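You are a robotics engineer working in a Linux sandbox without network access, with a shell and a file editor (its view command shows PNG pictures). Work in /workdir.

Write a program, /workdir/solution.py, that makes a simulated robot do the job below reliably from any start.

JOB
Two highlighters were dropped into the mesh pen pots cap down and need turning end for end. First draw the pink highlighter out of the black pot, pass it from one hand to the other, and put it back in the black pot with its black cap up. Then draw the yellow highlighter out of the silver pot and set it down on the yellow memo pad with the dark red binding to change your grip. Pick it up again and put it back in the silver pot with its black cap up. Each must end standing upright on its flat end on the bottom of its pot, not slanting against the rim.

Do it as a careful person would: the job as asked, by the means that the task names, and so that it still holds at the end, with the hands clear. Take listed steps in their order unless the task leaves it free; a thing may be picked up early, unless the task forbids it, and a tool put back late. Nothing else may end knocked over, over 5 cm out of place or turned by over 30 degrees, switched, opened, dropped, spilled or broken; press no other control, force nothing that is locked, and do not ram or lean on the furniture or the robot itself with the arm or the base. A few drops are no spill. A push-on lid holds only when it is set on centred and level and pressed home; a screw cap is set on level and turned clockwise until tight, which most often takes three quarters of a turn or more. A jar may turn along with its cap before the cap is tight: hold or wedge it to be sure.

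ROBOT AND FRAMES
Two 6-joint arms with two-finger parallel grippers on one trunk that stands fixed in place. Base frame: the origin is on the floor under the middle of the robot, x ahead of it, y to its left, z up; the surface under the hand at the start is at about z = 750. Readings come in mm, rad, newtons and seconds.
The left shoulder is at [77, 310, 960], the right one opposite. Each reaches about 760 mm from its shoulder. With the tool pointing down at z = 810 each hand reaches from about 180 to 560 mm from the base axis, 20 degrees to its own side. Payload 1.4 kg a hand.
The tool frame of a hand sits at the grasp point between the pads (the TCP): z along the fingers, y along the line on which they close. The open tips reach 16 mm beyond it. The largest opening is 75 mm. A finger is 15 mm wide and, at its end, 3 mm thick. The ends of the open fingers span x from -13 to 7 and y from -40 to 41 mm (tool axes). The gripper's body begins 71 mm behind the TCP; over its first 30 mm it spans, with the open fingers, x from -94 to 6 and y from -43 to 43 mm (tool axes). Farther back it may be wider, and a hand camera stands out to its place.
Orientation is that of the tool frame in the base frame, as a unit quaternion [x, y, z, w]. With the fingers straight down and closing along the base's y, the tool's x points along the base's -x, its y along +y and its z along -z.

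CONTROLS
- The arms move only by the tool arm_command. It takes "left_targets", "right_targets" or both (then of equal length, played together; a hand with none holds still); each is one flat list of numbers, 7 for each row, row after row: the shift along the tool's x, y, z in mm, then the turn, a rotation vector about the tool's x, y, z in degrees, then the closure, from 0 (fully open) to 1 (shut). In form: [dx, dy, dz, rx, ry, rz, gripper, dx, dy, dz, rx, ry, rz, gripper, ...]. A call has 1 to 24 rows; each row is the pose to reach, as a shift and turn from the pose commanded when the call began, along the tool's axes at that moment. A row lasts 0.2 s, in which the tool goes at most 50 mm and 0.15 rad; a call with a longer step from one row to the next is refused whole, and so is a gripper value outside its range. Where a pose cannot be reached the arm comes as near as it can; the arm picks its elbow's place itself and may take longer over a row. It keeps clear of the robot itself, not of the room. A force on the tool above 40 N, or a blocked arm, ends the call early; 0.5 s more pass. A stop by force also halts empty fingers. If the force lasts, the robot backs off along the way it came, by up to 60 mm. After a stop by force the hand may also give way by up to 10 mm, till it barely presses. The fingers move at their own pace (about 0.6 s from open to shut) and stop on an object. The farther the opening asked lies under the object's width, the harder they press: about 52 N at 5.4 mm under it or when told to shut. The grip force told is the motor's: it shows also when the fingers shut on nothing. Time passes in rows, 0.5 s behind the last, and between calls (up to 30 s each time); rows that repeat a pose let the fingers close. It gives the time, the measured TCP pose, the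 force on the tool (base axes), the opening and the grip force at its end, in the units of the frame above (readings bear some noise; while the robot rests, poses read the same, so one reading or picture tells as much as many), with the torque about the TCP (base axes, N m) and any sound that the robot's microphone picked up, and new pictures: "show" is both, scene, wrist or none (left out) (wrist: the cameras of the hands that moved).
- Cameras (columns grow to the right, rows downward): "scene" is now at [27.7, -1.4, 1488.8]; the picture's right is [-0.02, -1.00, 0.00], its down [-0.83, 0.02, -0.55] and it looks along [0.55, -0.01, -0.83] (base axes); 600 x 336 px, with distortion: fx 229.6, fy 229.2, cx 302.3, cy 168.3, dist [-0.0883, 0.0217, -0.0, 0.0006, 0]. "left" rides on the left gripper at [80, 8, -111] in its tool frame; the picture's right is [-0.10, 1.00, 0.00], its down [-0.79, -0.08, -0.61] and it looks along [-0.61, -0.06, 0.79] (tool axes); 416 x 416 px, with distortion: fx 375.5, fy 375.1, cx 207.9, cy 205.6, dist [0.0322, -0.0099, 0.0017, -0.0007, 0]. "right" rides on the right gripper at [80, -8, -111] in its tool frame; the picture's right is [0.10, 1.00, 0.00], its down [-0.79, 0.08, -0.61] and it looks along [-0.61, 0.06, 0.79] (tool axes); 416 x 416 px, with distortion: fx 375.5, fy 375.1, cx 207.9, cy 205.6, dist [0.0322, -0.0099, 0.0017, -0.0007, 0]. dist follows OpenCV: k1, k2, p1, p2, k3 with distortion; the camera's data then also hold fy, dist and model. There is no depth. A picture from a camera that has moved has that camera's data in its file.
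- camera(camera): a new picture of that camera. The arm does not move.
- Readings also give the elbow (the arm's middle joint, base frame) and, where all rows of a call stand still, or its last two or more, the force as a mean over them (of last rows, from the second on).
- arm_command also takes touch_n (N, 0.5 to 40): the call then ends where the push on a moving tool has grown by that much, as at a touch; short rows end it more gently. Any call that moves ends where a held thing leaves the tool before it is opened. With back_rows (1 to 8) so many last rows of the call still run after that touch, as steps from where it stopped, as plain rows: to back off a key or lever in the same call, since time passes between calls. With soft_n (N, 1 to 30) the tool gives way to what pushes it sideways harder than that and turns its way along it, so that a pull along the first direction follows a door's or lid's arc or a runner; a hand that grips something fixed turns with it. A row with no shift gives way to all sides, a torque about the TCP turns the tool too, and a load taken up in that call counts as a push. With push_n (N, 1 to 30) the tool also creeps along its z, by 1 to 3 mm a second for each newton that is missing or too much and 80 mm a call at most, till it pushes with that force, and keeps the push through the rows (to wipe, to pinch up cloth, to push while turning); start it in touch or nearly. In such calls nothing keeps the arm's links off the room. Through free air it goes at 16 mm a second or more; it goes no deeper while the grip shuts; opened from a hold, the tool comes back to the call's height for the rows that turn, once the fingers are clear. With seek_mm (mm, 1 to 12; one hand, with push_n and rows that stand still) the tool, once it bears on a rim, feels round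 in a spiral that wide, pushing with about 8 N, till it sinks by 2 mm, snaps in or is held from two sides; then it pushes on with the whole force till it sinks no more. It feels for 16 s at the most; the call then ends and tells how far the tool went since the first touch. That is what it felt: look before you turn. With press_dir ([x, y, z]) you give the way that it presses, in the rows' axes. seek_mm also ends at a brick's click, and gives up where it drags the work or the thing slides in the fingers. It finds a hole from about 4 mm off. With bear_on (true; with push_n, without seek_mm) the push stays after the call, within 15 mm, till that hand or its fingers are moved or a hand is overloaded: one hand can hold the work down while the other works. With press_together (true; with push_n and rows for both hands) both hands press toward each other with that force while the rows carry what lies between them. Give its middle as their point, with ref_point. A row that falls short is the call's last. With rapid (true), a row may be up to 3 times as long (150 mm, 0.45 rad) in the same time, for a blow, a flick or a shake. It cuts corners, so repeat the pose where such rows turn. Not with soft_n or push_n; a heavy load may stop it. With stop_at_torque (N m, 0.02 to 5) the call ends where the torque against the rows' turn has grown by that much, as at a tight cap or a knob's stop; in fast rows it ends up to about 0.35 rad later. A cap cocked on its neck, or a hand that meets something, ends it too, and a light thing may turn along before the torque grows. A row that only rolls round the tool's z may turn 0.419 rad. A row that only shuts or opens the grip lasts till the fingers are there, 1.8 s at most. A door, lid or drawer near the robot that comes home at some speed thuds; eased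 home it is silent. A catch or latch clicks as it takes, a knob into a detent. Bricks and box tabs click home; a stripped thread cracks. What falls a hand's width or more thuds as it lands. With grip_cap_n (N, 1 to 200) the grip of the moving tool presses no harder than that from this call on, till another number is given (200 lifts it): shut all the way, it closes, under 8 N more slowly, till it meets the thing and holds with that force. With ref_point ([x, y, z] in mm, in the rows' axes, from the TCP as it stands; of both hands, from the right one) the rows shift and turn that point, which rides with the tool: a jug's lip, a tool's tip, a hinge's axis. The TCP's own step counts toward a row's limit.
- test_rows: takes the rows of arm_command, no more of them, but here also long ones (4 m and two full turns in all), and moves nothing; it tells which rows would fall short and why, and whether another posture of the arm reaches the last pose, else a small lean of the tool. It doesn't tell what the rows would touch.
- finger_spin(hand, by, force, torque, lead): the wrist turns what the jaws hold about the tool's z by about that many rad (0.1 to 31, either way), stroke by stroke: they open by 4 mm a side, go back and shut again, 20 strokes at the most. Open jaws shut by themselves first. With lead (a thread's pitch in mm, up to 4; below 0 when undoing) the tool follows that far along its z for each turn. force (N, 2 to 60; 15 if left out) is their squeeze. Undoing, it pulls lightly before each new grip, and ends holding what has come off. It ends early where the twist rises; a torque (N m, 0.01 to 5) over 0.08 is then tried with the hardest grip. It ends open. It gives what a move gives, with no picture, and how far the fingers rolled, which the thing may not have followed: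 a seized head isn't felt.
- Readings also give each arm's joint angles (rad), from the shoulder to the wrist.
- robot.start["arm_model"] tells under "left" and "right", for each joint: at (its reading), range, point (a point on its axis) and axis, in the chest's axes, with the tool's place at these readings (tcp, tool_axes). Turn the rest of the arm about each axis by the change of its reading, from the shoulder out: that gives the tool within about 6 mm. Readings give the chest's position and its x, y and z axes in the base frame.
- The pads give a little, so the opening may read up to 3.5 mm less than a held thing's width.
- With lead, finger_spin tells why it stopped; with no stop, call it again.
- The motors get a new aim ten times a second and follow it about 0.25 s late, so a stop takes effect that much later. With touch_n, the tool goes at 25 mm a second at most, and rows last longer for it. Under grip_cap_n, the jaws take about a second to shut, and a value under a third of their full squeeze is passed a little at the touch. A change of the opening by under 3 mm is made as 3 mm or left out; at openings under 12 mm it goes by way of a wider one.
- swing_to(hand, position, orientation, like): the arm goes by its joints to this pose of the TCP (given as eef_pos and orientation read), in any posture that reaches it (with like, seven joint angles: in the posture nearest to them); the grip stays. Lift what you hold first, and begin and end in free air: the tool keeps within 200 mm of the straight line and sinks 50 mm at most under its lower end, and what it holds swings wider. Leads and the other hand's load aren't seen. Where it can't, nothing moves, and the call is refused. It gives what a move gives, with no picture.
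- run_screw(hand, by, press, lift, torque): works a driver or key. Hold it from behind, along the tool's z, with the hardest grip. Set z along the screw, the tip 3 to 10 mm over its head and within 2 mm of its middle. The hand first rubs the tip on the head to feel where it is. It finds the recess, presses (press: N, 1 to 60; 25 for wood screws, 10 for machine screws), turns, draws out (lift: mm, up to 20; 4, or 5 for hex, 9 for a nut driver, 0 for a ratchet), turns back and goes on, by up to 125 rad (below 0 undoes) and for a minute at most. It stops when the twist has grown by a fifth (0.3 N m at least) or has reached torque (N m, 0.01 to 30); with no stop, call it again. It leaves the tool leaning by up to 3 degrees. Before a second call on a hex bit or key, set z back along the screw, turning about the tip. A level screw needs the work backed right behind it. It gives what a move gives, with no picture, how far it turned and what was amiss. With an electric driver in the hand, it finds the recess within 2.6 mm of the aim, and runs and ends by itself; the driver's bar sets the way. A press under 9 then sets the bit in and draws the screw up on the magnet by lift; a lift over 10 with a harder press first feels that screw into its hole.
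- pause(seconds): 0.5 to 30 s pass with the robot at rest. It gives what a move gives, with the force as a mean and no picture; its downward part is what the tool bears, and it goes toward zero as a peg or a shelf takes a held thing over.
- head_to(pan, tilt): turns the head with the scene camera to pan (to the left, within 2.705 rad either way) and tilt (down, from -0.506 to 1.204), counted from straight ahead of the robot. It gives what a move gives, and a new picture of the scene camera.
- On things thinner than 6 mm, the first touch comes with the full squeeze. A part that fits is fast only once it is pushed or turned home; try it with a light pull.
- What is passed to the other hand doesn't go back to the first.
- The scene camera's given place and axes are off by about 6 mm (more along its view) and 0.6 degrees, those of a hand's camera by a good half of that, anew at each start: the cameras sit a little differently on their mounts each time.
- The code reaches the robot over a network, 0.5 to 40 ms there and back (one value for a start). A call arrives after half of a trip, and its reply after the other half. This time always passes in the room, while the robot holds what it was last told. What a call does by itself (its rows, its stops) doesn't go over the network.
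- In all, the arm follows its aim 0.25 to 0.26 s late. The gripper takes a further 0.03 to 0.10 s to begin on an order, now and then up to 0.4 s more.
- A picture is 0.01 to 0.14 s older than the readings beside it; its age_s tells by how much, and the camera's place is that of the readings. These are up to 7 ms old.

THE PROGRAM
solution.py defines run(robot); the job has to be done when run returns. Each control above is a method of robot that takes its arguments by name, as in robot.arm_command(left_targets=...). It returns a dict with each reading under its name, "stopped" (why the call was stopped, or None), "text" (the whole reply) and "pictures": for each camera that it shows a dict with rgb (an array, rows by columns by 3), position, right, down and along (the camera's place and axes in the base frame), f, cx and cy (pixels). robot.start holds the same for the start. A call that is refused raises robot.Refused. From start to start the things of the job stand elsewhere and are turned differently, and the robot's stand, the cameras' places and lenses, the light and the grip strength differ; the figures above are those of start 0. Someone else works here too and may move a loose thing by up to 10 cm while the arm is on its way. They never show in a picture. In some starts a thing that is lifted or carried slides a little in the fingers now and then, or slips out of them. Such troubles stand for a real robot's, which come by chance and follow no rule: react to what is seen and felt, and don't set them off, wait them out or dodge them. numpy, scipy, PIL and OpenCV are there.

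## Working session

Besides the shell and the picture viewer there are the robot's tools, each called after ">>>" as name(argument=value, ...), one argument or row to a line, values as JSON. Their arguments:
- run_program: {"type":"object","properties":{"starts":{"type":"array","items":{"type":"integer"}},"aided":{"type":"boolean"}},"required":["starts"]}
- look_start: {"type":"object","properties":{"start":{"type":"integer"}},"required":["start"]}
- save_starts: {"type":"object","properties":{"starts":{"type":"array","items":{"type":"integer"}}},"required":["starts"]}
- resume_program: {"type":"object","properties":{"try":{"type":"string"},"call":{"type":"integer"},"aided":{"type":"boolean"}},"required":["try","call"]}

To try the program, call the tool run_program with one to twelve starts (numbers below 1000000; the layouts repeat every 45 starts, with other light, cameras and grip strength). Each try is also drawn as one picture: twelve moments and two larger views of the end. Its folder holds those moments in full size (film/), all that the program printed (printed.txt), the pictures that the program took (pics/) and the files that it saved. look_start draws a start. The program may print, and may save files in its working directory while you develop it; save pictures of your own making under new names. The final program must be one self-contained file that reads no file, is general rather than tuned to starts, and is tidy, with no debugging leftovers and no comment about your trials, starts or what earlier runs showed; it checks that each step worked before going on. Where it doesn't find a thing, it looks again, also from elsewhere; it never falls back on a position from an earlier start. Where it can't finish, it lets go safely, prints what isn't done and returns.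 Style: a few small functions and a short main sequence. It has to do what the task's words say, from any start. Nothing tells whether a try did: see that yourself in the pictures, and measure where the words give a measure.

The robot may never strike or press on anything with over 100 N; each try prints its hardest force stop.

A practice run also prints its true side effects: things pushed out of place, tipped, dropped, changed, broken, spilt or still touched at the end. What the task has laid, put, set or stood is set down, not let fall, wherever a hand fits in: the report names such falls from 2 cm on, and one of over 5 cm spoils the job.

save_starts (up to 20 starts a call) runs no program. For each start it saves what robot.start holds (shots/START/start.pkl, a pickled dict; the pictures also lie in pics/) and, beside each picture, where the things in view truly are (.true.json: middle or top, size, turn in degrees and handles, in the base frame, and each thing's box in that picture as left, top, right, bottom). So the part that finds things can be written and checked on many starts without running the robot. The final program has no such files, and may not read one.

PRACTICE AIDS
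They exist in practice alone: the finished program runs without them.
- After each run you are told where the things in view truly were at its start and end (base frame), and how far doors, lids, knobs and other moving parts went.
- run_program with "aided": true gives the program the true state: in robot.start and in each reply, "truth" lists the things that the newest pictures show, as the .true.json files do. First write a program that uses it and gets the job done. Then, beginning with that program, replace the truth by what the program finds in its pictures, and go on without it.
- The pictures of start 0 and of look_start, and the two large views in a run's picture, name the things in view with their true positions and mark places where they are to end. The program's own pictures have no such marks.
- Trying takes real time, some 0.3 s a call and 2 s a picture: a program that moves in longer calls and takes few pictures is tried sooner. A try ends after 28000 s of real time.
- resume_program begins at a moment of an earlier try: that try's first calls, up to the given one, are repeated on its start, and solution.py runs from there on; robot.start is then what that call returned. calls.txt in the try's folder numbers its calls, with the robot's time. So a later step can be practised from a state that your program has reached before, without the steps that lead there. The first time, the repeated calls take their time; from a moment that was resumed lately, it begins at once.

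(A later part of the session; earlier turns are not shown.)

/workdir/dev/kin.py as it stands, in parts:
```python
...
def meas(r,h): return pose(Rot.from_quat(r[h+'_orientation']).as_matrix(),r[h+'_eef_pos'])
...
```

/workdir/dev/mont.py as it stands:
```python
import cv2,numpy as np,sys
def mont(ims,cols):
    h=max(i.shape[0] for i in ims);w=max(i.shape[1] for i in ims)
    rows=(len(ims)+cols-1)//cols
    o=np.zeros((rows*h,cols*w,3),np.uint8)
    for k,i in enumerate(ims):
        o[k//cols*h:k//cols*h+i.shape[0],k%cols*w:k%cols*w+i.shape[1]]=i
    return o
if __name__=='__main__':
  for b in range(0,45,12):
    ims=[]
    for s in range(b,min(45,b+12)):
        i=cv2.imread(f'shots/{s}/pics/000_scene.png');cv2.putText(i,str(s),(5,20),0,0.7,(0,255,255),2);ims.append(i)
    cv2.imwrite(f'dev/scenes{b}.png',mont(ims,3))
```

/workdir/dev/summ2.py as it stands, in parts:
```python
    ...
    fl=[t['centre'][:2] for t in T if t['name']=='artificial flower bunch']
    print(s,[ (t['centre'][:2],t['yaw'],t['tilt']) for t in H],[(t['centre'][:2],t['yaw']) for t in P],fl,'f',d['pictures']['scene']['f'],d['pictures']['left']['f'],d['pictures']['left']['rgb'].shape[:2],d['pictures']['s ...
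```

>>> run_program(
  starts=[0],
  aided=true,
)

```text
start 0: the program ran to its end; ended at 98 s after 78 calls; force stops 0; side effects: none; picture: runs/006_start0/film.png
truly, at the start (base frame, mm): highlighter middle [467.0, 94.0, 816.0], turned 163.0 degrees; pen pot top [469.0, 103.0, 754.0], turned 163.0 degrees; highlighter middle [450.0, -138.0, 815.0], turned -169.0 degrees; memo pad middle [452.0, -19.0, 754.0], turned -94.0 degrees; artificial flower bunch middle [307.0, 511.0, 852.0], turned 4.0 degrees; marker cap middle [442.0, 515.0, 862.0], turned 83.0 degrees; marker cap middle [456.0, 515.0, 862.0], turned 90.0 degrees; flower pot middle [323.0, 528.0, 781.0], turned 4.0 degrees; marker cap middle [453.0, 557.0, 861.0], turned 180.0 degrees; black-capped marker middle [443.0, 496.0, 814.0], turned 83.0 degrees; pen pot middle [450.0, -130.0, 799.0], turned 0.0 degrees; blue-capped marker middle [456.0, 496.0, 814.0], turned 90.0 degrees; red-capped marker middle [454.0, 538.0, 814.0], turned 180.0 degrees; highlighter cap middle [450.0, -113.0, 773.0], turned -169.0 degrees; ballpoint cap middle [541.0, 459.0, 865.0], turned 90.0 degrees; ballpoint cap middle [541.0, 495.0, 862.0], turned 89.0 degrees
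truly, at the end (base frame, mm): highlighter middle [467.0, 94.0, 816.0], turned 163.0 degrees; pen pot top [469.0, 103.0, 754.0], turned 163.0 degrees; highlighter middle [450.0, -138.0, 815.0], turned -169.0 degrees; memo pad middle [452.0, -19.0, 754.0], turned -94.0 degrees; pen pot spare top [450.0, -130.0, 754.0], turned 0.0 degrees; pen pot middle [469.0, 103.0, 799.0], turned 163.0 degrees; pen pot middle [450.0, -130.0, 799.0], turned 0.0 degrees; highlighter cap middle [473.0, 118.0, 773.0], turned 163.0 degrees; highlighter cap middle [450.0, -113.0, 773.0], turned -169.0 degrees; ruled sheet middle [635.0, -280.0, 750.0], its own corners [[569.0, -170.0, 750.0], [554.0, -380.0, 750.0], [701.0, -390.0, 750.0], [716.0, -180.0, 750.0]], 100% lying open; ballpoint cap middle [541.0, 459.0, 865.0], turned 90.0 degrees; ballpoint cap middle [561.0, 459.0, 865.0], turned 22.0 degrees; black-capped marker middle [443.0, 496.0, 814.0], turned 83.0 degrees; blue-capped marker middle [456.0, 496.0, 814.0], turned 90.0 degrees; marker cap middle [442.0, 515.0, 862.0], turned 83.0 degrees; marker cap middle [456.0, 515.0, 862.0], turned 90.0 degrees
 [0.4 0.4 0.1] dq [ 0.1  0.3 -0.1  0.2  0.5  0.3] F [0.0, 0.6, -0.1] None 0.99
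right t 72.0 err base [-0.2  0.5 -1.8] rot [0.4 0.4 0.1] dq [ 0.3  0.4 -0.2  0.2  0.5  0.4] F [0.8, 0.4, -0.3] None 0.97
right t 72.7 err base [-0.1  1.3 -1.8] rot [0.4 0.4 0.1] dq [ 0.4  0.5 -0.3  0.3  0.6  0.5] F [2.0, 1.2, 0.1] None 1.04
right t 73.5 err base [ 0.1  0.6 -2.5] rot [0.5 0.4 0. ] dq [ 0.4  0.5 -0.1  0.   0.6  0.4] F [1.4, 1.3, 0.3] None 1.59
right t 74.2 err base [ 0.   0.7 -3.4] rot [0.5 0.4 0. ] dq [ 0.4  0.5  0.1 -0.2  0.6  0.4] F [0.7, 0.0, -1.5] None 1.12
right t 74.9 err base [ 0.1  0.7 -4.5] rot [0.5 0.4 0. ] dq [ 0.4  0.6  0.2 -0.4  0.6  0.4] F [1.0, 1.5, -0.7] None 0.96
right t 75.7 err base [-0.4  0.3 -5.5] rot [0.5 0.6 0. ] dq [ 0.4  0.6  0.4 -0.4  0.6  0.4] F [-3.4, -0.2, -3.8] None 1.2
right t 76.4 err base [-1.   0.2 -6.3] rot [0.4 0.7 0. ] dq [ 0.4  0.6  0.5 -0.4  0.6  0.4] F [0.1, 0.4, -1.8] None 0.98
right t 77.1 err base [-1.  -0.2 -6.7] rot [0.4 0.7 0. ] dq [ 0.2  0.7  0.5 -0.5  0.6  0.3] F [-1.0, -0.3, -1.3] None 1.06
right t 77.8 err base [-1.  -0.2 -5.7] rot [0.4 0.7 0. ] dq [ 0.2  0.6  0.3 -0.3  0.6  0.3] F [0.4, 1.1, -1.3] None 0.97
right t 78.6 err base [-1.1  0.  -4.5] rot [0.4 0.7 0. ] dq [ 0.4  0.6  0.1 -0.   0.6  0.3] F [2.3, 0.6, -1.1] None 1.62
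right t 79.3 err base [-1.  -0.2 -3.6] rot [0.4 0.7 0. ] dq [0.2 0.6 0.  0.2 0.6 0.3] F [1.9, 2.0, -0.2] None 0.9
right t 80.0 err base [-0.7 -0.2 -2.6] rot [0.5 0.6 0. ] dq [ 0.2  0.5 -0.2  0.3  0.6  0.3] F [3.3, 1.0, 1.2] None 1.02
right t 80.7 err base [ 0.   0.1 -1.7] rot [0.5 0.5 0. ] dq [ 0.2  0.5 -0.4  0.3  0.6  0.3] F [2.8, 1.7, 1.0] None 1.1
right t 81.4 err base [-0.1  0.3 -1.2] rot [0.5 0.4 0. ] dq [ 0.2  0.5 -0.3  0.4  0.6  0.3] F [3.4, 1.7, 0.8] None 1.01
right t 83.4 err base [-1.9  1.9 -2.2] rot [ 0.2  0.7 -0.1] dq [0.5 0.1 0.5 0.  0.3 0.4] F [-0.9, 1.0, -1.5] None 2.79
left t 86.5 err base [-1.7  2.1  0.3] rot [ 0.2 -0.2 -0.4] dq [-0.2 -0.6  0.8 -0.2 -0.3  0.3] F [-2.8, 3.4, -0.9] None 4.91
right t 90.2 err base [ 2.3 -2.2  3.1] rot [ 0.3  0.8 -0.4] dq [-0.2 -0.2 -0.7  0.6  0.8 -0.1] F [0.3, -0.6, 1.8] None 6.77
left t 93.4 err base [-1.5 -0.2  0.9] rot [ 0.2 -0.3  0.7] dq [ 0.2 -0.6  0.7 -0.4  0.  -0.5] F [-5.1, 3.0, -2.1] None 4.38
left t 95.3 err base [-0.8 -0.6  0.8] rot [ 0.2 -0.2  0.6] dq [ 0.1 -0.3  0.3 -0.2 -0.1 -0.5] F [-3.0, 0.8, -1.2] None 3.56
left t 98.4 err base [ 0.5  1.7 -4.3] rot [ 0.6  0.4 -0.6] dq [-0.3  0.6 -0.  -0.   0.   0.5] F [3.7, -2.7, 0.5] None 4.4
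```

```bash
cd /workdir/runs/006_start0; ls . pics | head -40; cut -c1-260 printed.txt | head -75
```

```text
.:
calls.txt
film
film.png
log.pkl
pics
printed.txt
solution.py

pics:
000_left.json
000_left.png
000_right.json
000_right.png
000_scene.json
000_scene.png
004_scene.json
004_scene.png
005_left.json
005_left.png
006_left.json
006_left.png
007_left.json
007_left.png
009_left.json
009_left.png
010_left.json
010_left.png
012_left.json
012_left.png
013_left.json
013_left.png
015_left.json
015_left.png
045_right.json
045_right.png
046_right.json
046_right.png
047_right.json
047_right.png
/workdir/runs/006_start0
{'stopped': None, 'text': 'left hand would fall short: row 2 (row 2: joint 4 at its end (1 is at the shoulder); short by 785.0 mm and 0.0 rad; no clear posture reaches the last pose from here)', 'left hand would fall short': 'row 2 (row 2: joint 4 at its end (
right t 1.8 err base [ 1.5  1.8 -0.2] rot [-0.1  0.3  0.2] dq [ 0.4  0.7 -0.6  0.4  0.   0.6] F [2.9, 1.0, 1.4] None 2.67
t: 1.8
left_eef_pos: [273.3, 447.1, 1002.2]
left_orientation: [-0.001, 1.0, 0.006, 0.0]
left_force: [0.3, -0.6, -0.4]
left_moment: [0.0, 0.0, 0.0]
left_finger_gap: 74.9
left_grasp_force: 0.0
left_joint angles: [-0.513, 0.089, 0.0, 1.644, 1.401, 1.583, -0.511]
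left_elbow: [98.0, 320.9, 1223.0]
right_eef_pos: [301.5, -328.2, 999.8]
right_orientation: [0.002, 1.0, 0.001, -0.003]
right_force: [2.9, 1.0, 1.4]
right_moment: [0.0, 0.03, -0.01]
right_finger_gap: 74.9
right_grasp_force: 0.1
right_joint angles: [-0.099, 0.065, 0.0, 1.681, 1.403, 1.571, -0.094]
right_elbow: [97.0, -304.0, 1222.9]
right joints allow a turn about the tool's z of: [2.269, -2.094]
chest position: [0.1, -0.0, 960.3]
chest axes: [[1.0, 0.0, 0.0], [0.0, 1.0, 0.0], [0.0, 0.0, 1.0]]
head pan, tilt: [-0.019, 0.988]
left t 3.3 err base [-0.1  0.  -1.2] rot [-0.1  0.   0.2] dq [ 0.1 -0.1  0.4 -0.3  0.1 -0.2] F [-3.2, 0.1, -1.9] None 2.12
t: 4.3
left_eef_pos: [330.0, 330.0, 998.8]
left_orientation: [0.002, 1.0, 0.001, 0.001]
left_force: [-3.7, -0.2, -1.7]
left_moment: [-0.03, -0.01, 0.01]
left_finger_gap: 74.9
left_grasp_force: 0.0
left_joint angles: [-0.094, 0.166, 0.0, 1.569, 1.405, 1.573, -0.098]
left_elbow: [123.0, 306.1, 1219.9]
right_eef_pos: [301.4, -328.1, 999.8]
right_orientation: [0.002, 1.0, 0.001, -0.003]
right_force: [3.4, 0.4, 1.2]
right_moment: [0.02, 0.01, -0.01]
right_finger_gap: 74.9
right_grasp_force: 0.0
right_joint angles: [-0.099, 0.065, 0.0, 1.682, 1.403, 1.571, -0.094]
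right_elbow: [97.0, -304.0, 1222.9]
chest position: [0.1, -0.0, 960.3]
chest axes: [[1.0, 0.0, 0.0], [0.0, 1.0, 0.0], [0.0, 0.0, 1.0]]
head pan, tilt: [-0.002, 0.998]
[{'name': 'highlighter', 'centre': [467.0, 94.0, 816.0], 'size': [15.0, 15.0, 122.0], 'yaw': 163.0, 'tilt': 150, 'foot_top_z': [759.0, 872.0]}, {'name': 'pen pot', 'top': [469.0, 103.0, 754.0], 'size': [55.0, 55.0], 'yaw': 163.0}, {'name': 'highlighter', 'cent
no ik 0 0 0
left t 6.6 err base [-2.9  3.2  0.9] rot [0.1 0.5 0. ] dq [-0.3 -0.6  0.6  0.4 -0.1 -0.2] F [-4.1, 2.5, -0.8] None 3.96
left t 8.1 err base [ 0.9  0.4 -2.3] rot [-0.   0.4 -0.1] dq [-0.1  0.5 -0.3  0.  -0.1  0. ] F [2.8, -1.7, -0.5] None 2.8
left t 9.7 err base [ 0.9  0.6 -1.9] rot [-0.3  0.6 -0. ] dq [-0.   0.4 -0.4  0.6  0.2  0.1] F [2.3, -2.9, 0.1] None 3.15
left t 12.6 err base [-0.8  1.   1.6] rot [-0.2 -0.4 -0.5] dq [-0.1 -0.5  0.5 -0.2 -0.2  0.4] F [-4.1, 3.6, -1.7] None 4.66
left t 16.9 err base [-1.4  0.2  0. ] rot [-0.1 -0.1  0.4] dq [ 0.1 -0.2  0.2  0.1  0.3 -0.4] F [-3.6, 0.2, -0.7] None 7.01
left t 19.9 err base [-1.2  0.2  2.5] rot [-0.4 -0.2  0. ] dq [ 0.1 -1.   0.8 -0.5  0.3  0.5] F [-6.0, -0.1, -0.1] None 5.24
left t 22.8 err base [-0.   0.8 -2. ] rot [0.4 0.4 0.4] dq [-0.1  0.1  0.1 -0.2 -0.5 -0.3] F [-0.3, 0.1, 0.0] None 4.68
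left t 24.5 err base [ 0.5 -0.6 -3.9] rot [-0.3  0.3 -0. ] dq [ 0.1  0.5 -0.  -0.3  0.3  0.2] F [4.0, -2.1, 0.6] None 3.59
left t 25.2 err base [-0.3 -1.2 -4.1] rot [-0.3  0.4 -0. ] dq [ 0.3  0.5  0.1 -0.2  0.3  0.3] F [3.9, -2.8, 1.4] None 1.11
left t 26.0 err base [-0.4 -1.5 -4.2] rot [-0.3  0.5 -0. ] dq [ 0.3  0.6  0.1 -0.2  0.4  0.4] F [3.8, -2.3, 0.0] None 0.94
left t 26.7 err base [-0.  -1.4 -4.2] rot [-0.3  0.5 -0. ] dq [ 0.4  0.7 -0.1 -0.1  0.4  0.2] F [3.2, -2.6, 0.5] None 1.04
left t 27.4 err base [-0.3 -1.5 -4.1] rot [-0.3  0.5 -0. ] dq [ 0.4  0.6 -0.  -0.1  0.5  0.4] F [4.7, -3.3, 0.7] None 1.19
left t 28.1 err base [-0.  -1.1 -4.5] rot [-0.4  0.4 -0. ] dq [ 0.3  0.7 -0.1 -0.1  0.5  0.3] F [3.0, -2.7, 0.4] None 1.12
left t 28.8 err base [ 0.1 -0.7 -4.3] rot [-0.4  0.4 -0. ] dq [ 0.2  0.7 -0.1 -0.1  0.4  0.3] F [7.4, -4.1, 1.1] None 1.57
left t 29.6 err base [-0.   0.4 -4.5] rot [-0.4  0.6 -0. ] dq [ 0.1  0.6  0.  -0.2  0.4  0.1] F [3.4, -2.7, 1.3] None 0.93
left t 30.3 err base [-0.2  0.9 -4.6] rot [-0.4  0.6 -0. ] dq [ 0.1  0.5  0.2 -0.1  0.4  0.1] F [0.0, -0.2, -1.1] None 1.09
left t 31.0 err base [-0.1  1.7 -4.3] rot [-0.4  0.6  0.1] dq [-0.1  0.4  0.3 -0.3  0.3 -0. ] F [2.8, -0.4, 0.1] None 0.91
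left t 31.7 err base [-0.6  1.9 -4.4] rot [-0.3  0.6  0.2] dq [-0.1  0.3  0.5 -0.2  0.3 -0.2] F [0.4, 0.1, -0.7] None 1.11
left t 32.4 err base [-0.7  2.2 -4.4] rot [-0.3  0.6  0.2] dq [-0.1  0.2  0.6 -0.2  0.2 -0.3] F [0.7, 0.5, -0.3] None 1.1
left t 33.1 err base [-0.7  3.1 -4.4] rot [-0.2  0.7  0.2] dq [-0.3  0.1  0.8 -0.3  0.2 -0.3] F [-0.3, -0.1, -1.4] None 1.14
left t 33.9 err base [-0.7  3.  -5.3] rot [-0.2  0.5  0.2] dq [-0.3  0.1  0.9 -0.5  0.2 -0.3] F [-1.2, 0.6, -1.4] None 1.61
left t 34.6 err base [-0.7  3.  -6.2] rot [-0.2  0.5  0.2] dq [-0.1  0.2  1.1 -0.7  0.2 -0.3] F [-1.6, 1.0, -1.1] None 1.08
left t 35.3 err base [-0.6  3.  -6.6] rot [-0.2  0.5  0.2] dq [-0.1  0.2  1.1 -0.8  0.2 -0.3] F [-0.8, 0.7, -1.1] None 0.97
left t 36.0 err base [-0.   2.8 -6.3] rot [-0.3  0.4  0.2] dq [-0.3  0.2  1.  -0.9  0.2 -0.3] F [-1.1, 0.6, -3.5] None 0.92
left t 36.7 err base [-0.   2.9 -6.4] rot [-0.3  0.4  0.2] dq [-0.3  0.2  1.  -0.8  0.2 -0.3] F [-4.2, 1.3, -2.7] None 1.14
left t 37.4 err base [ 0.4  2.8 -6.2] rot [-0.3  0.3  0.2] dq [-0.3  0.2  1.  -1.   0.2 -0.3] F [-2.1, 1.5, -3.7] None 0.95
left t 38.1 err base [ 0.3  2.6 -5.2] rot [-0.3  0.3  0.2] dq [-0.1  0.2  0.8 -0.7  0.2 -0.3] F [0.7, -0.1, -0.2] None 1.12
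left t 38.9 err base [ 0.4  2.6 -4.1] rot [-0.3  0.3  0.2] dq [-0.1  0.2  0.6 -0.5  0.2 -0.3] F [0.2, 0.8, -0.5] None 1.41
```

```bash
cd /workdir/dev; cat > mm.py <<'E'
import sys,glob,cv2,os
from mont import mont
# usage: mm.py out cols scale files...
out,cols,sc=sys.argv[1],int(sys.argv[2]),float(sys.argv[3]);ims=[]
for f in sys.argv[4:]:
    i=cv2.imread(f);i=cv2.resize(i,None,fx=sc,fy=sc,interpolation=cv2.INTER_AREA if sc<1 else cv2.INTER_CUBIC)
    cv2.putText(i,os.path.basename(f)[:-4],(3,12),0,0.45,(0,255,255),1);ims.append(i)
cv2.imwrite(out,mont(ims,cols))
E
P=../runs/006_start0/pics; ls $P/*.png | tr '\n' ' ' | sed 's/..\/runs\/006_start0\/pics\///g'; python3 mm.py z.png 4 1 $(ls $P/0[0-1][1-9]_left.png $P/010_left.png | sort) $(ls $P/07*_right.png $P/08*_right.png 2>/dev/null)
```

```text
000_left.png 000_right.png 000_scene.png 004_scene.png 005_left.png 006_left.png 007_left.png 009_left.png 010_left.png 012_left.png 013_left.png 015_left.png 045_right.png 046_right.png 047_right.png 049_right.png 050_right.png 052_right.png 053_right.png 055_right.png 086_right.png 086_scene.png 088_right.png 089_left.png 091_right.png 093_right.png 
```

View /workdir/dev/z.png

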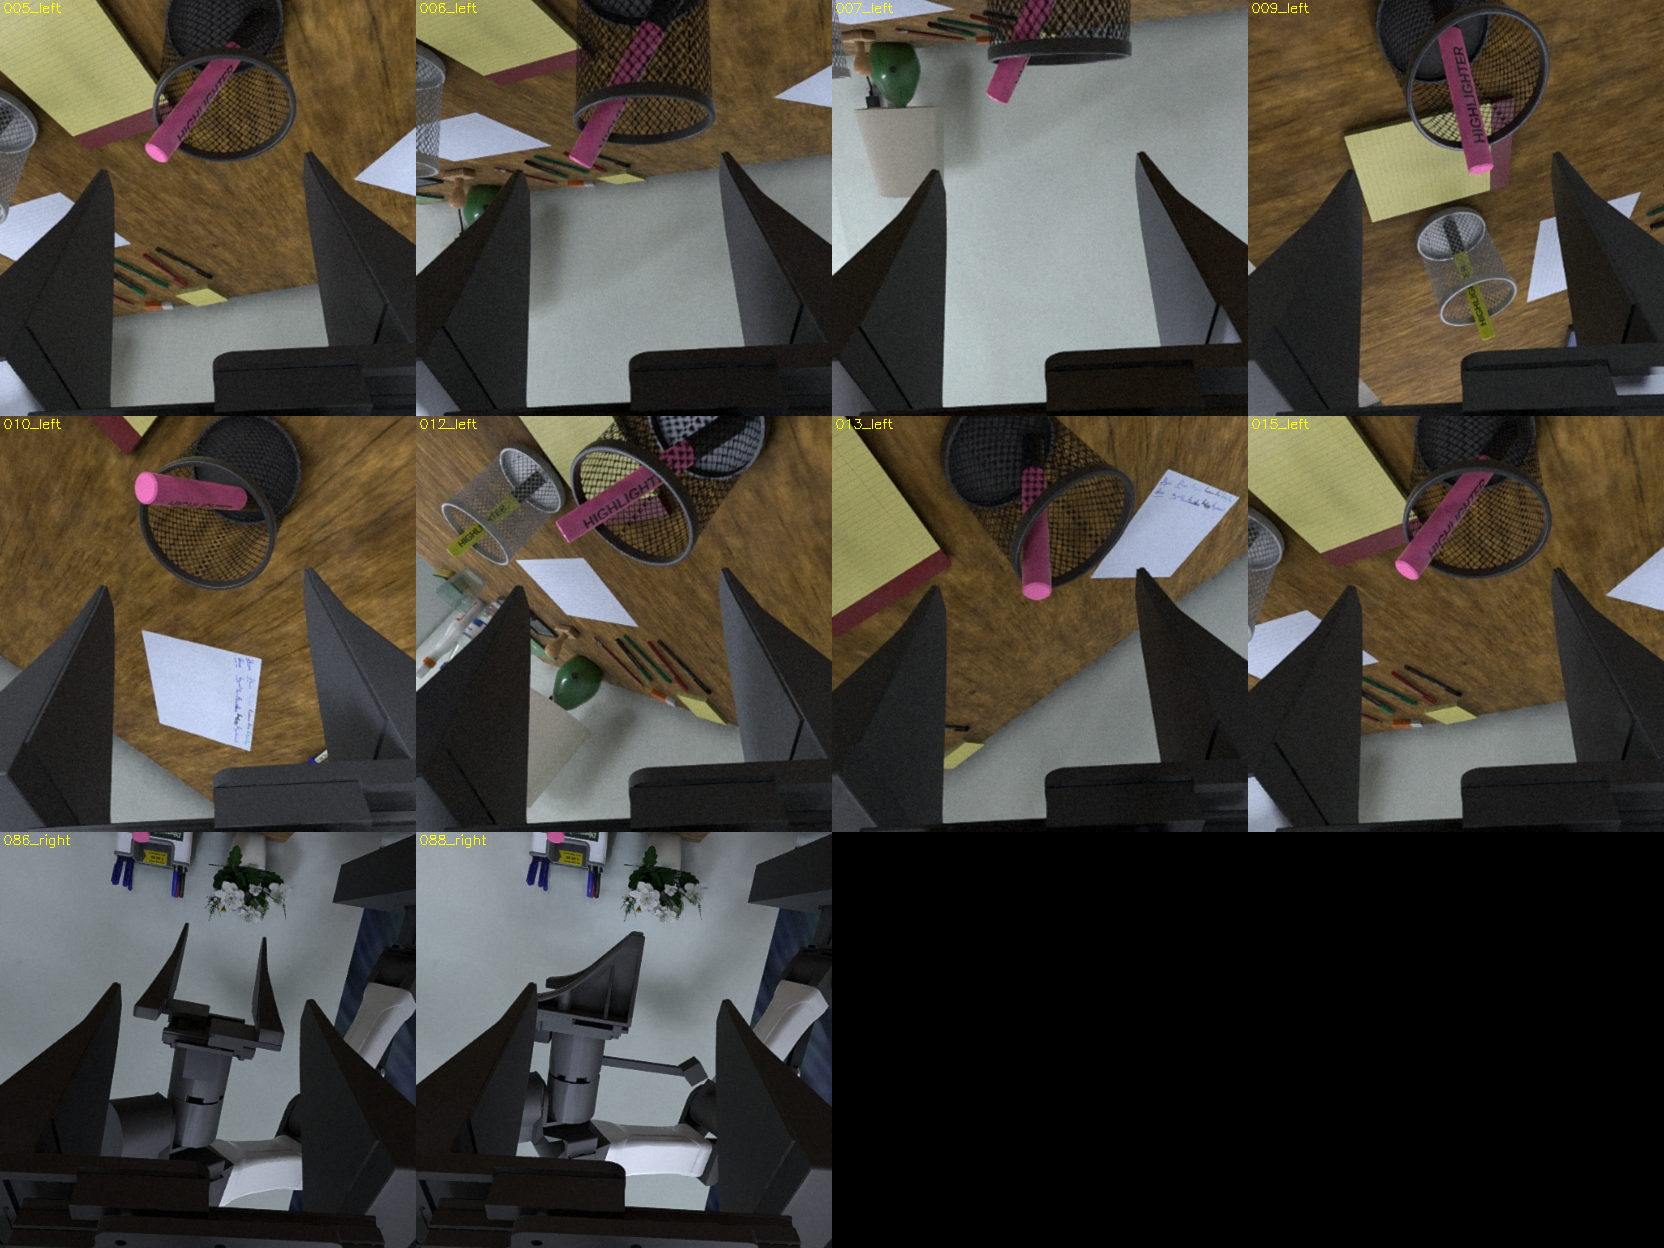

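```bash
cd /workdir/dev; cat > cam.py <<'E'
import numpy as np,cv2
def camT(p):
    T=np.eye(4);T[:3,:3]=np.c_[p['right'],p['down'],p['along']];T[:3,3]=p['position']
    U,_,V=np.linalg.svd(T[:3,:3]);T[:3,:3]=U@V
    return T
def proj(p,X,T=None):
    T=camT(p) if T is None else T
    c=(np.asarray(X,float)-T[:3,3])@T[:3,:3];x=c[...,0]/c[...,2];y=c[...,1]/c[...,2]
    k1,k2,p1,p2,k3=p['dist'];r=x*x+y*y;k=1+r*(k1+r*(k2+r*k3))
    return np.stack([p['f']*(x*k+2*p1*x*y+p2*(r+2*x*x))+p['cx'],p['fy']*(y*k+p1*(r+2*y*y)+2*p2*x*y)+p['cy']],-1)
E
cat > g.py <<'E'
import pickle,cv2
from kin import *
from cam import *
from mont import mont
log=pickle.load(open('../runs/006_start0/log.pkl','rb'))
L=[r for r in log if 'right' in r['pictures']][-4:]
ims=[]
for k,r in enumerate(L):
    p=r['pictures']['right'];print(r.keys() if k==1 else '')
    i=log.index(r) if False else [j for j,x in enumerate(log) if x is r][0]
    while 'left_eef_pos' not in log[i]: i-=1
    T=meas(log[i],'left')
    S=4;im=cv2.resize((255*(p['rgb'][...,::-1]/255.)**.55).astype(np.uint8),None,fx=S,fy=S,interpolation=cv2.INTER_CUBIC)
    for z in range(-180,21,20):
        for a in range(-100,101,20):
            X=[0,a,z] if k in(0,3) else [a,-38 if k==1 else -8,z]
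            u=(proj(p,T[:3,:3]@X+T[:3,3])+.5)*S
            cv2.circle(im,tuple(u.astype(int)),4 if a==0 or z==0 else 2,(0,0,255) if a==0 or z==0 else (0,255,255),-1)
    ims.append(im[60*S:300*S,90*S:310*S])
cv2.imwrite('z.png',cv2.resize(mont(ims,2),None,fx=.8,fy=.8,interpolation=cv2.INTER_AREA))
E
python3 g.py
```

```text
dict_keys(['stopped', 'text', 'taken', 'truth', 'pictures'])
```

View /workdir/dev/z.png

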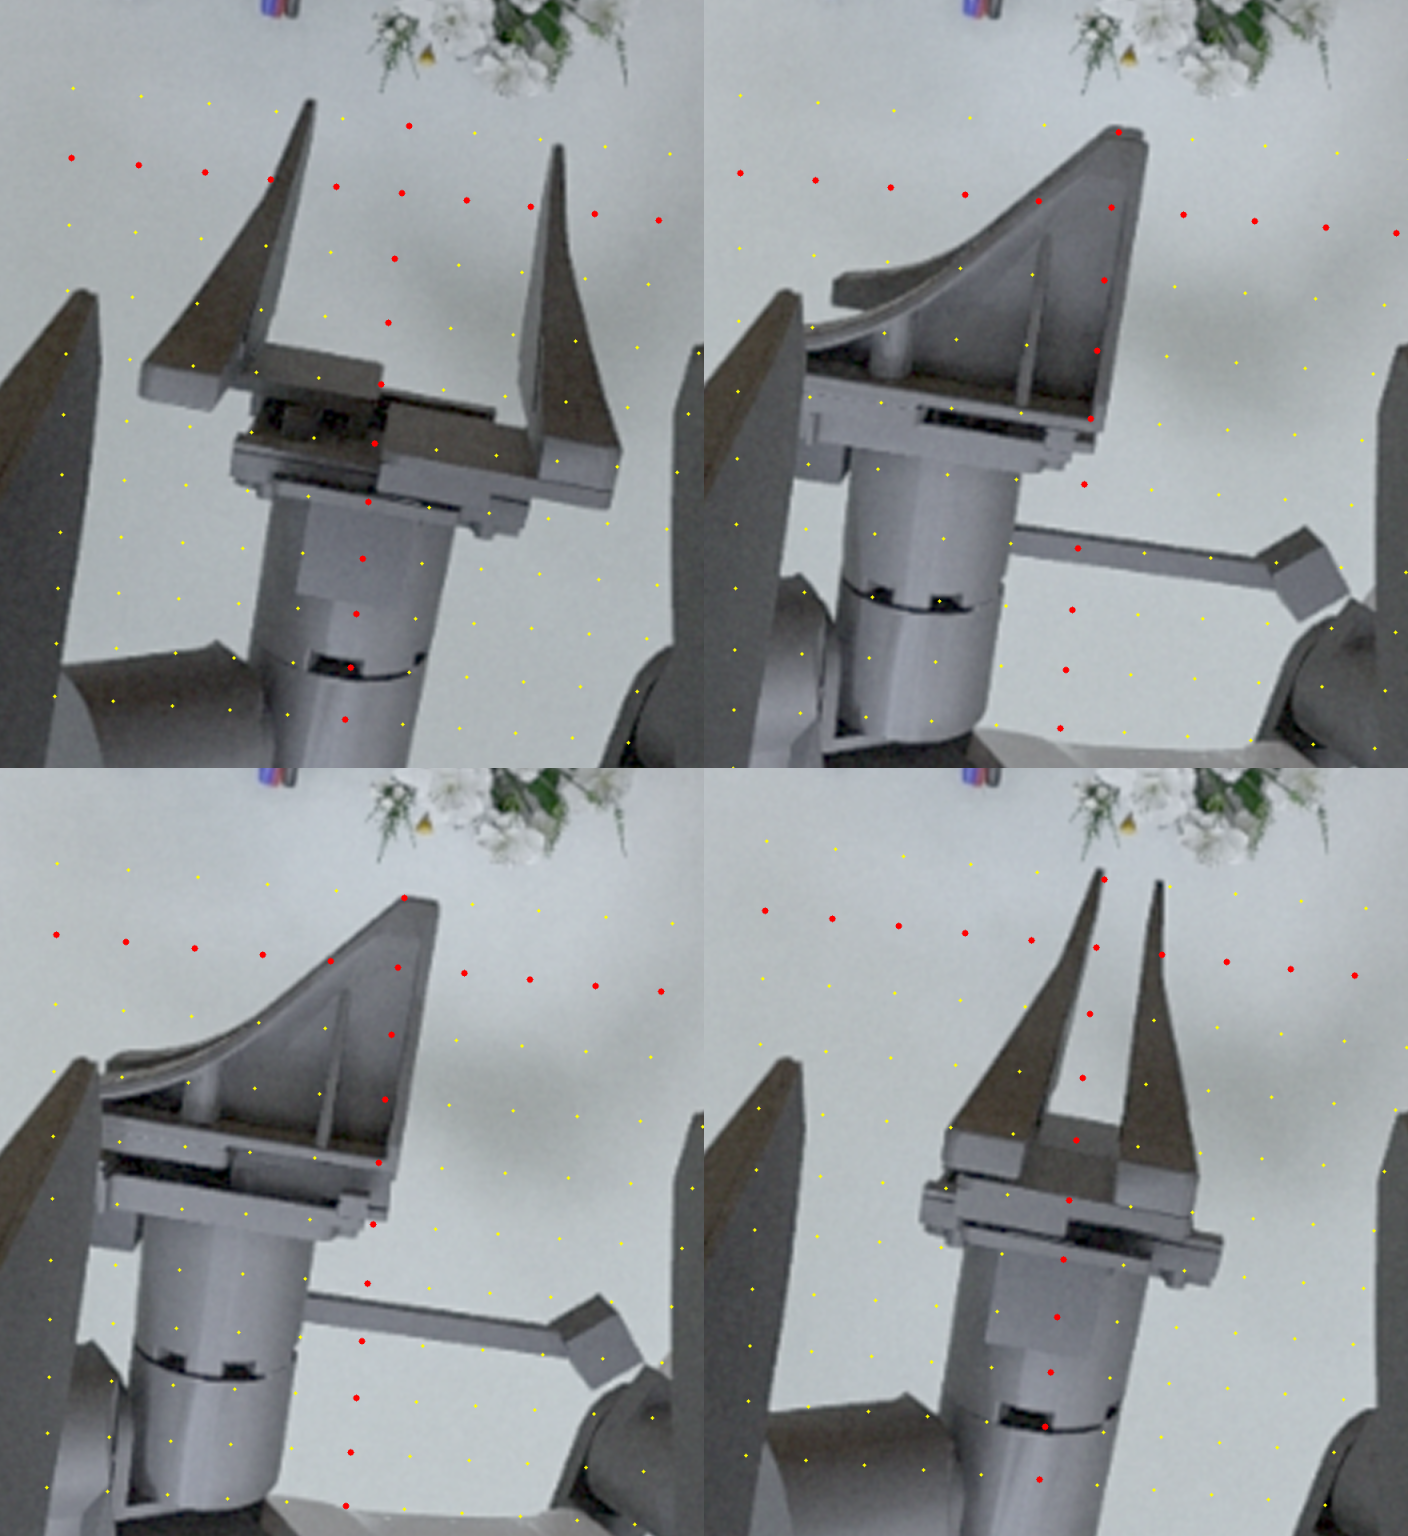

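```bash
cd /workdir/dev; python3 - <<'E'
import cv2,numpy as np
from mont import mont
P='../runs/006_start0/pics/'
def g(f,y,x,h=150,w=190):
    i=cv2.imread(P+f+'.png')[y:y+h,x:x+w];return cv2.resize((255*(i/255.)**.7).astype(np.uint8),None,fx=3,fy=3,interpolation=cv2.INTER_CUBIC)
cv2.imwrite('z.png',mont([g('007_left',0,135),g('006_left',20,135),g('012_left',0,180),g('047_right',0,110),g('046_right',10,110),g('049_right',10,110)],3))
E
```

```text
(no output)
```

View /workdir/dev/z.png

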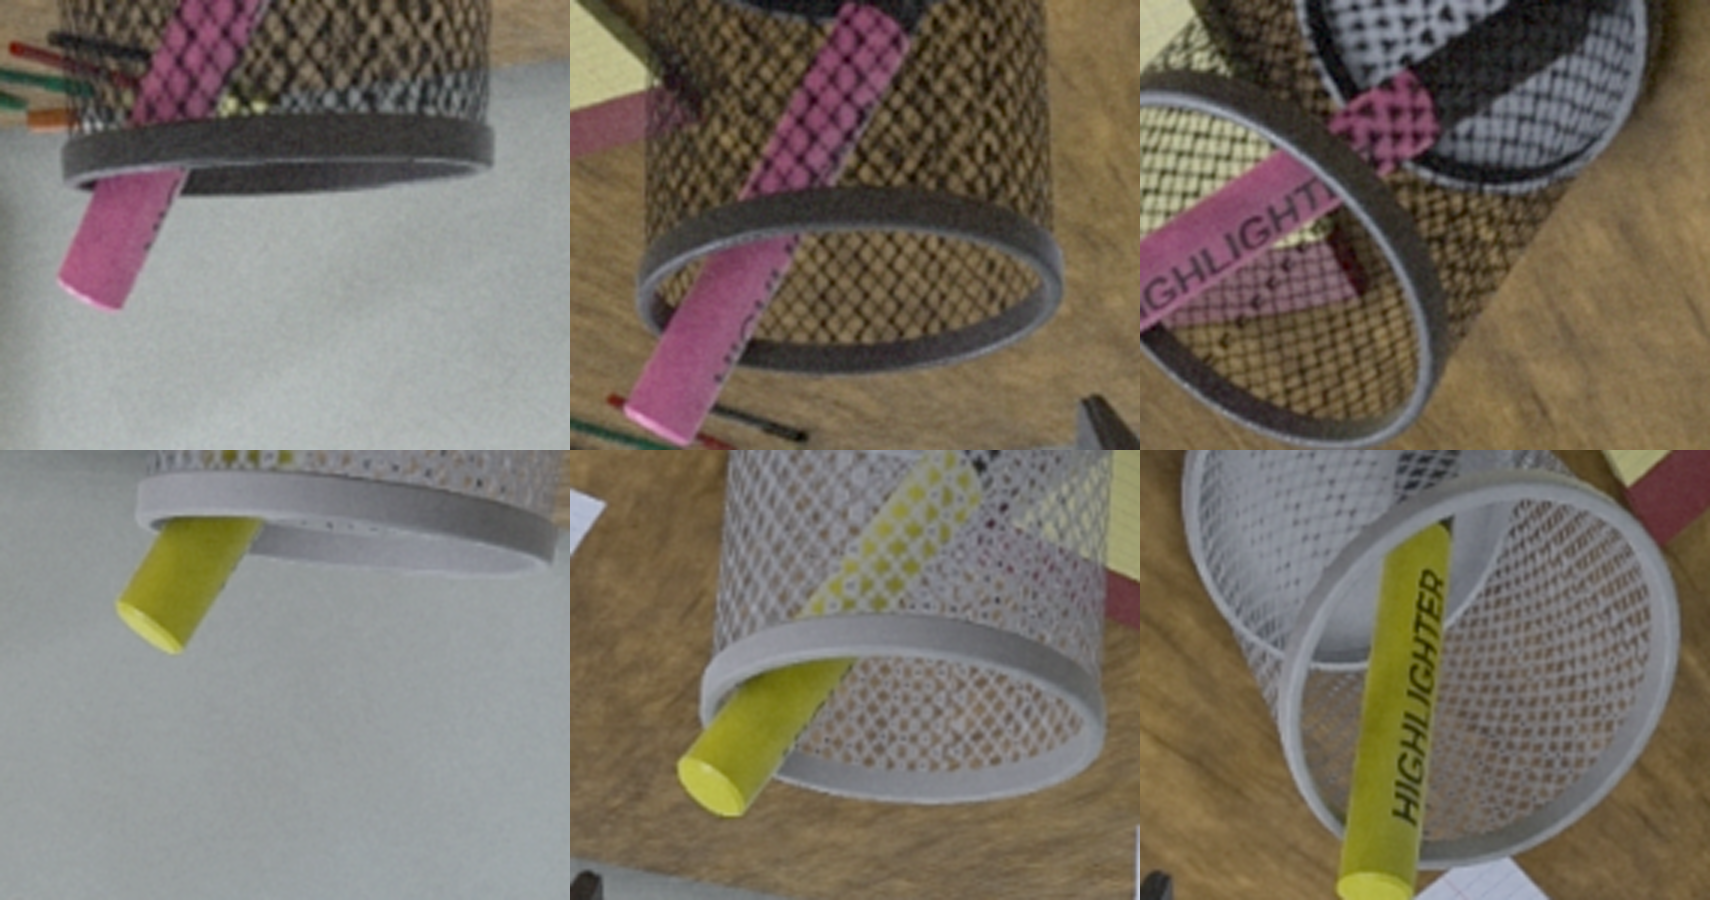

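```bash
cd /workdir/dev; cat > col.py <<'E'
import pickle,json,cv2,numpy as np
from mont import mont
np.set_printoptions(precision=2,suppress=True,linewidth=200)
ims=[]
for s in range(0,45,3):
    d=pickle.load(open(f'../shots/{s}/start.pkl','rb'))
    out=[]
    for c in('right','left','scene'):
        im=d['pictures'][c]['rgb'].astype(float)
        w=im[(im[...,0]>1.35*im[...,2])&(im[...,0]>1.05*im[...,1])&(im[...,0]>40)]
        out.append(np.median(w,0))
        if c!='scene': out.append(im[270:330,85:105].reshape(-1,3).mean(0).round())
    print(s,*out)
for s in (0,1,3,6,11,9):
    d=pickle.load(open(f'../shots/{s}/start.pkl','rb'))
    im=d['pictures']['right']['rgb'].astype(float)
    ims.append(np.clip((im[...,0]-im[...,2])*2+60,0,255).astype(np.uint8)[40:340,60:360,None].repeat(3,2))
for s in (2,3,4,6,8,12):
    d=pickle.load(open(f'../shots/{s}/start.pkl','rb'))
    im=d['pictures']['left']['rgb'].astype(float)
    ims.append(np.clip((im[...,0]-im[...,2])*2+60,0,255).astype(np.uint8)[50:350,60:360,None].repeat(3,2))
cv2.imwrite('z.png',mont(ims,6))
E
python3 col.py
```

```text
0 [114.  87.  47.] [45. 42. 37.] [134. 104.  60.] [40. 42. 43.] [93. 70. 37.]
3 [89.  71.5 39. ] [140. 152. 170.] [92. 74. 41.] [28. 28. 27.] [70. 58. 32.]
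6 [88. 72. 40.] [57. 57. 51.] [109.  87.  49.] [38. 40. 41.] [72. 60. 34.]
9 [91. 70. 39.] [40. 39. 38.] [112.  85.  51.] [32. 34. 37.] [77. 58. 32.]
12 [96. 75. 39.] [ 95.  99. 103.] [109.  85.  46.] [33. 33. 32.] [91. 71. 36.]
15 [87. 73. 42.] [111. 122. 136.] [101.  82.  47.] [33. 34. 35.] [71. 55. 28.]
18 [81. 66. 37.] [38. 36. 32.] [94. 77. 44.] [27. 32. 34.] [67. 54. 29.]
21 [88. 72. 42.] [ 90. 100. 116.] [68. 52. 29.] [18. 21. 23.] [78. 62. 33.]
24 [89. 68. 36.] [33. 31. 30.] [103.  80.  44.] [29. 31. 32.] [74. 56. 29.]
27 [96. 75. 40.] [66. 64. 63.] [109.  87.  50.] [33. 37. 38.] [62. 48. 24.]
30 [81. 66. 36.] [65. 71. 77.] [115.  91.  52.] [35. 39. 40.] [64. 52. 28.]
33 [102.  79.  42.] [91. 94. 97.] [117.  92.  54.] [36. 40. 42.] [74. 59. 32.]
36 [79. 62. 33.] [81. 81. 83.] [103.  86.  52.] [29. 34. 38.] [78. 65. 37.]
39 [104.  82.  47.] [62. 63. 66.] [124.  97.  57.] [37. 41. 44.] [88. 70. 40.]
42 [76. 59. 31.] [92. 91. 93.] [100.  79.  42.] [31. 34. 33.] [59. 54. 31.]
```

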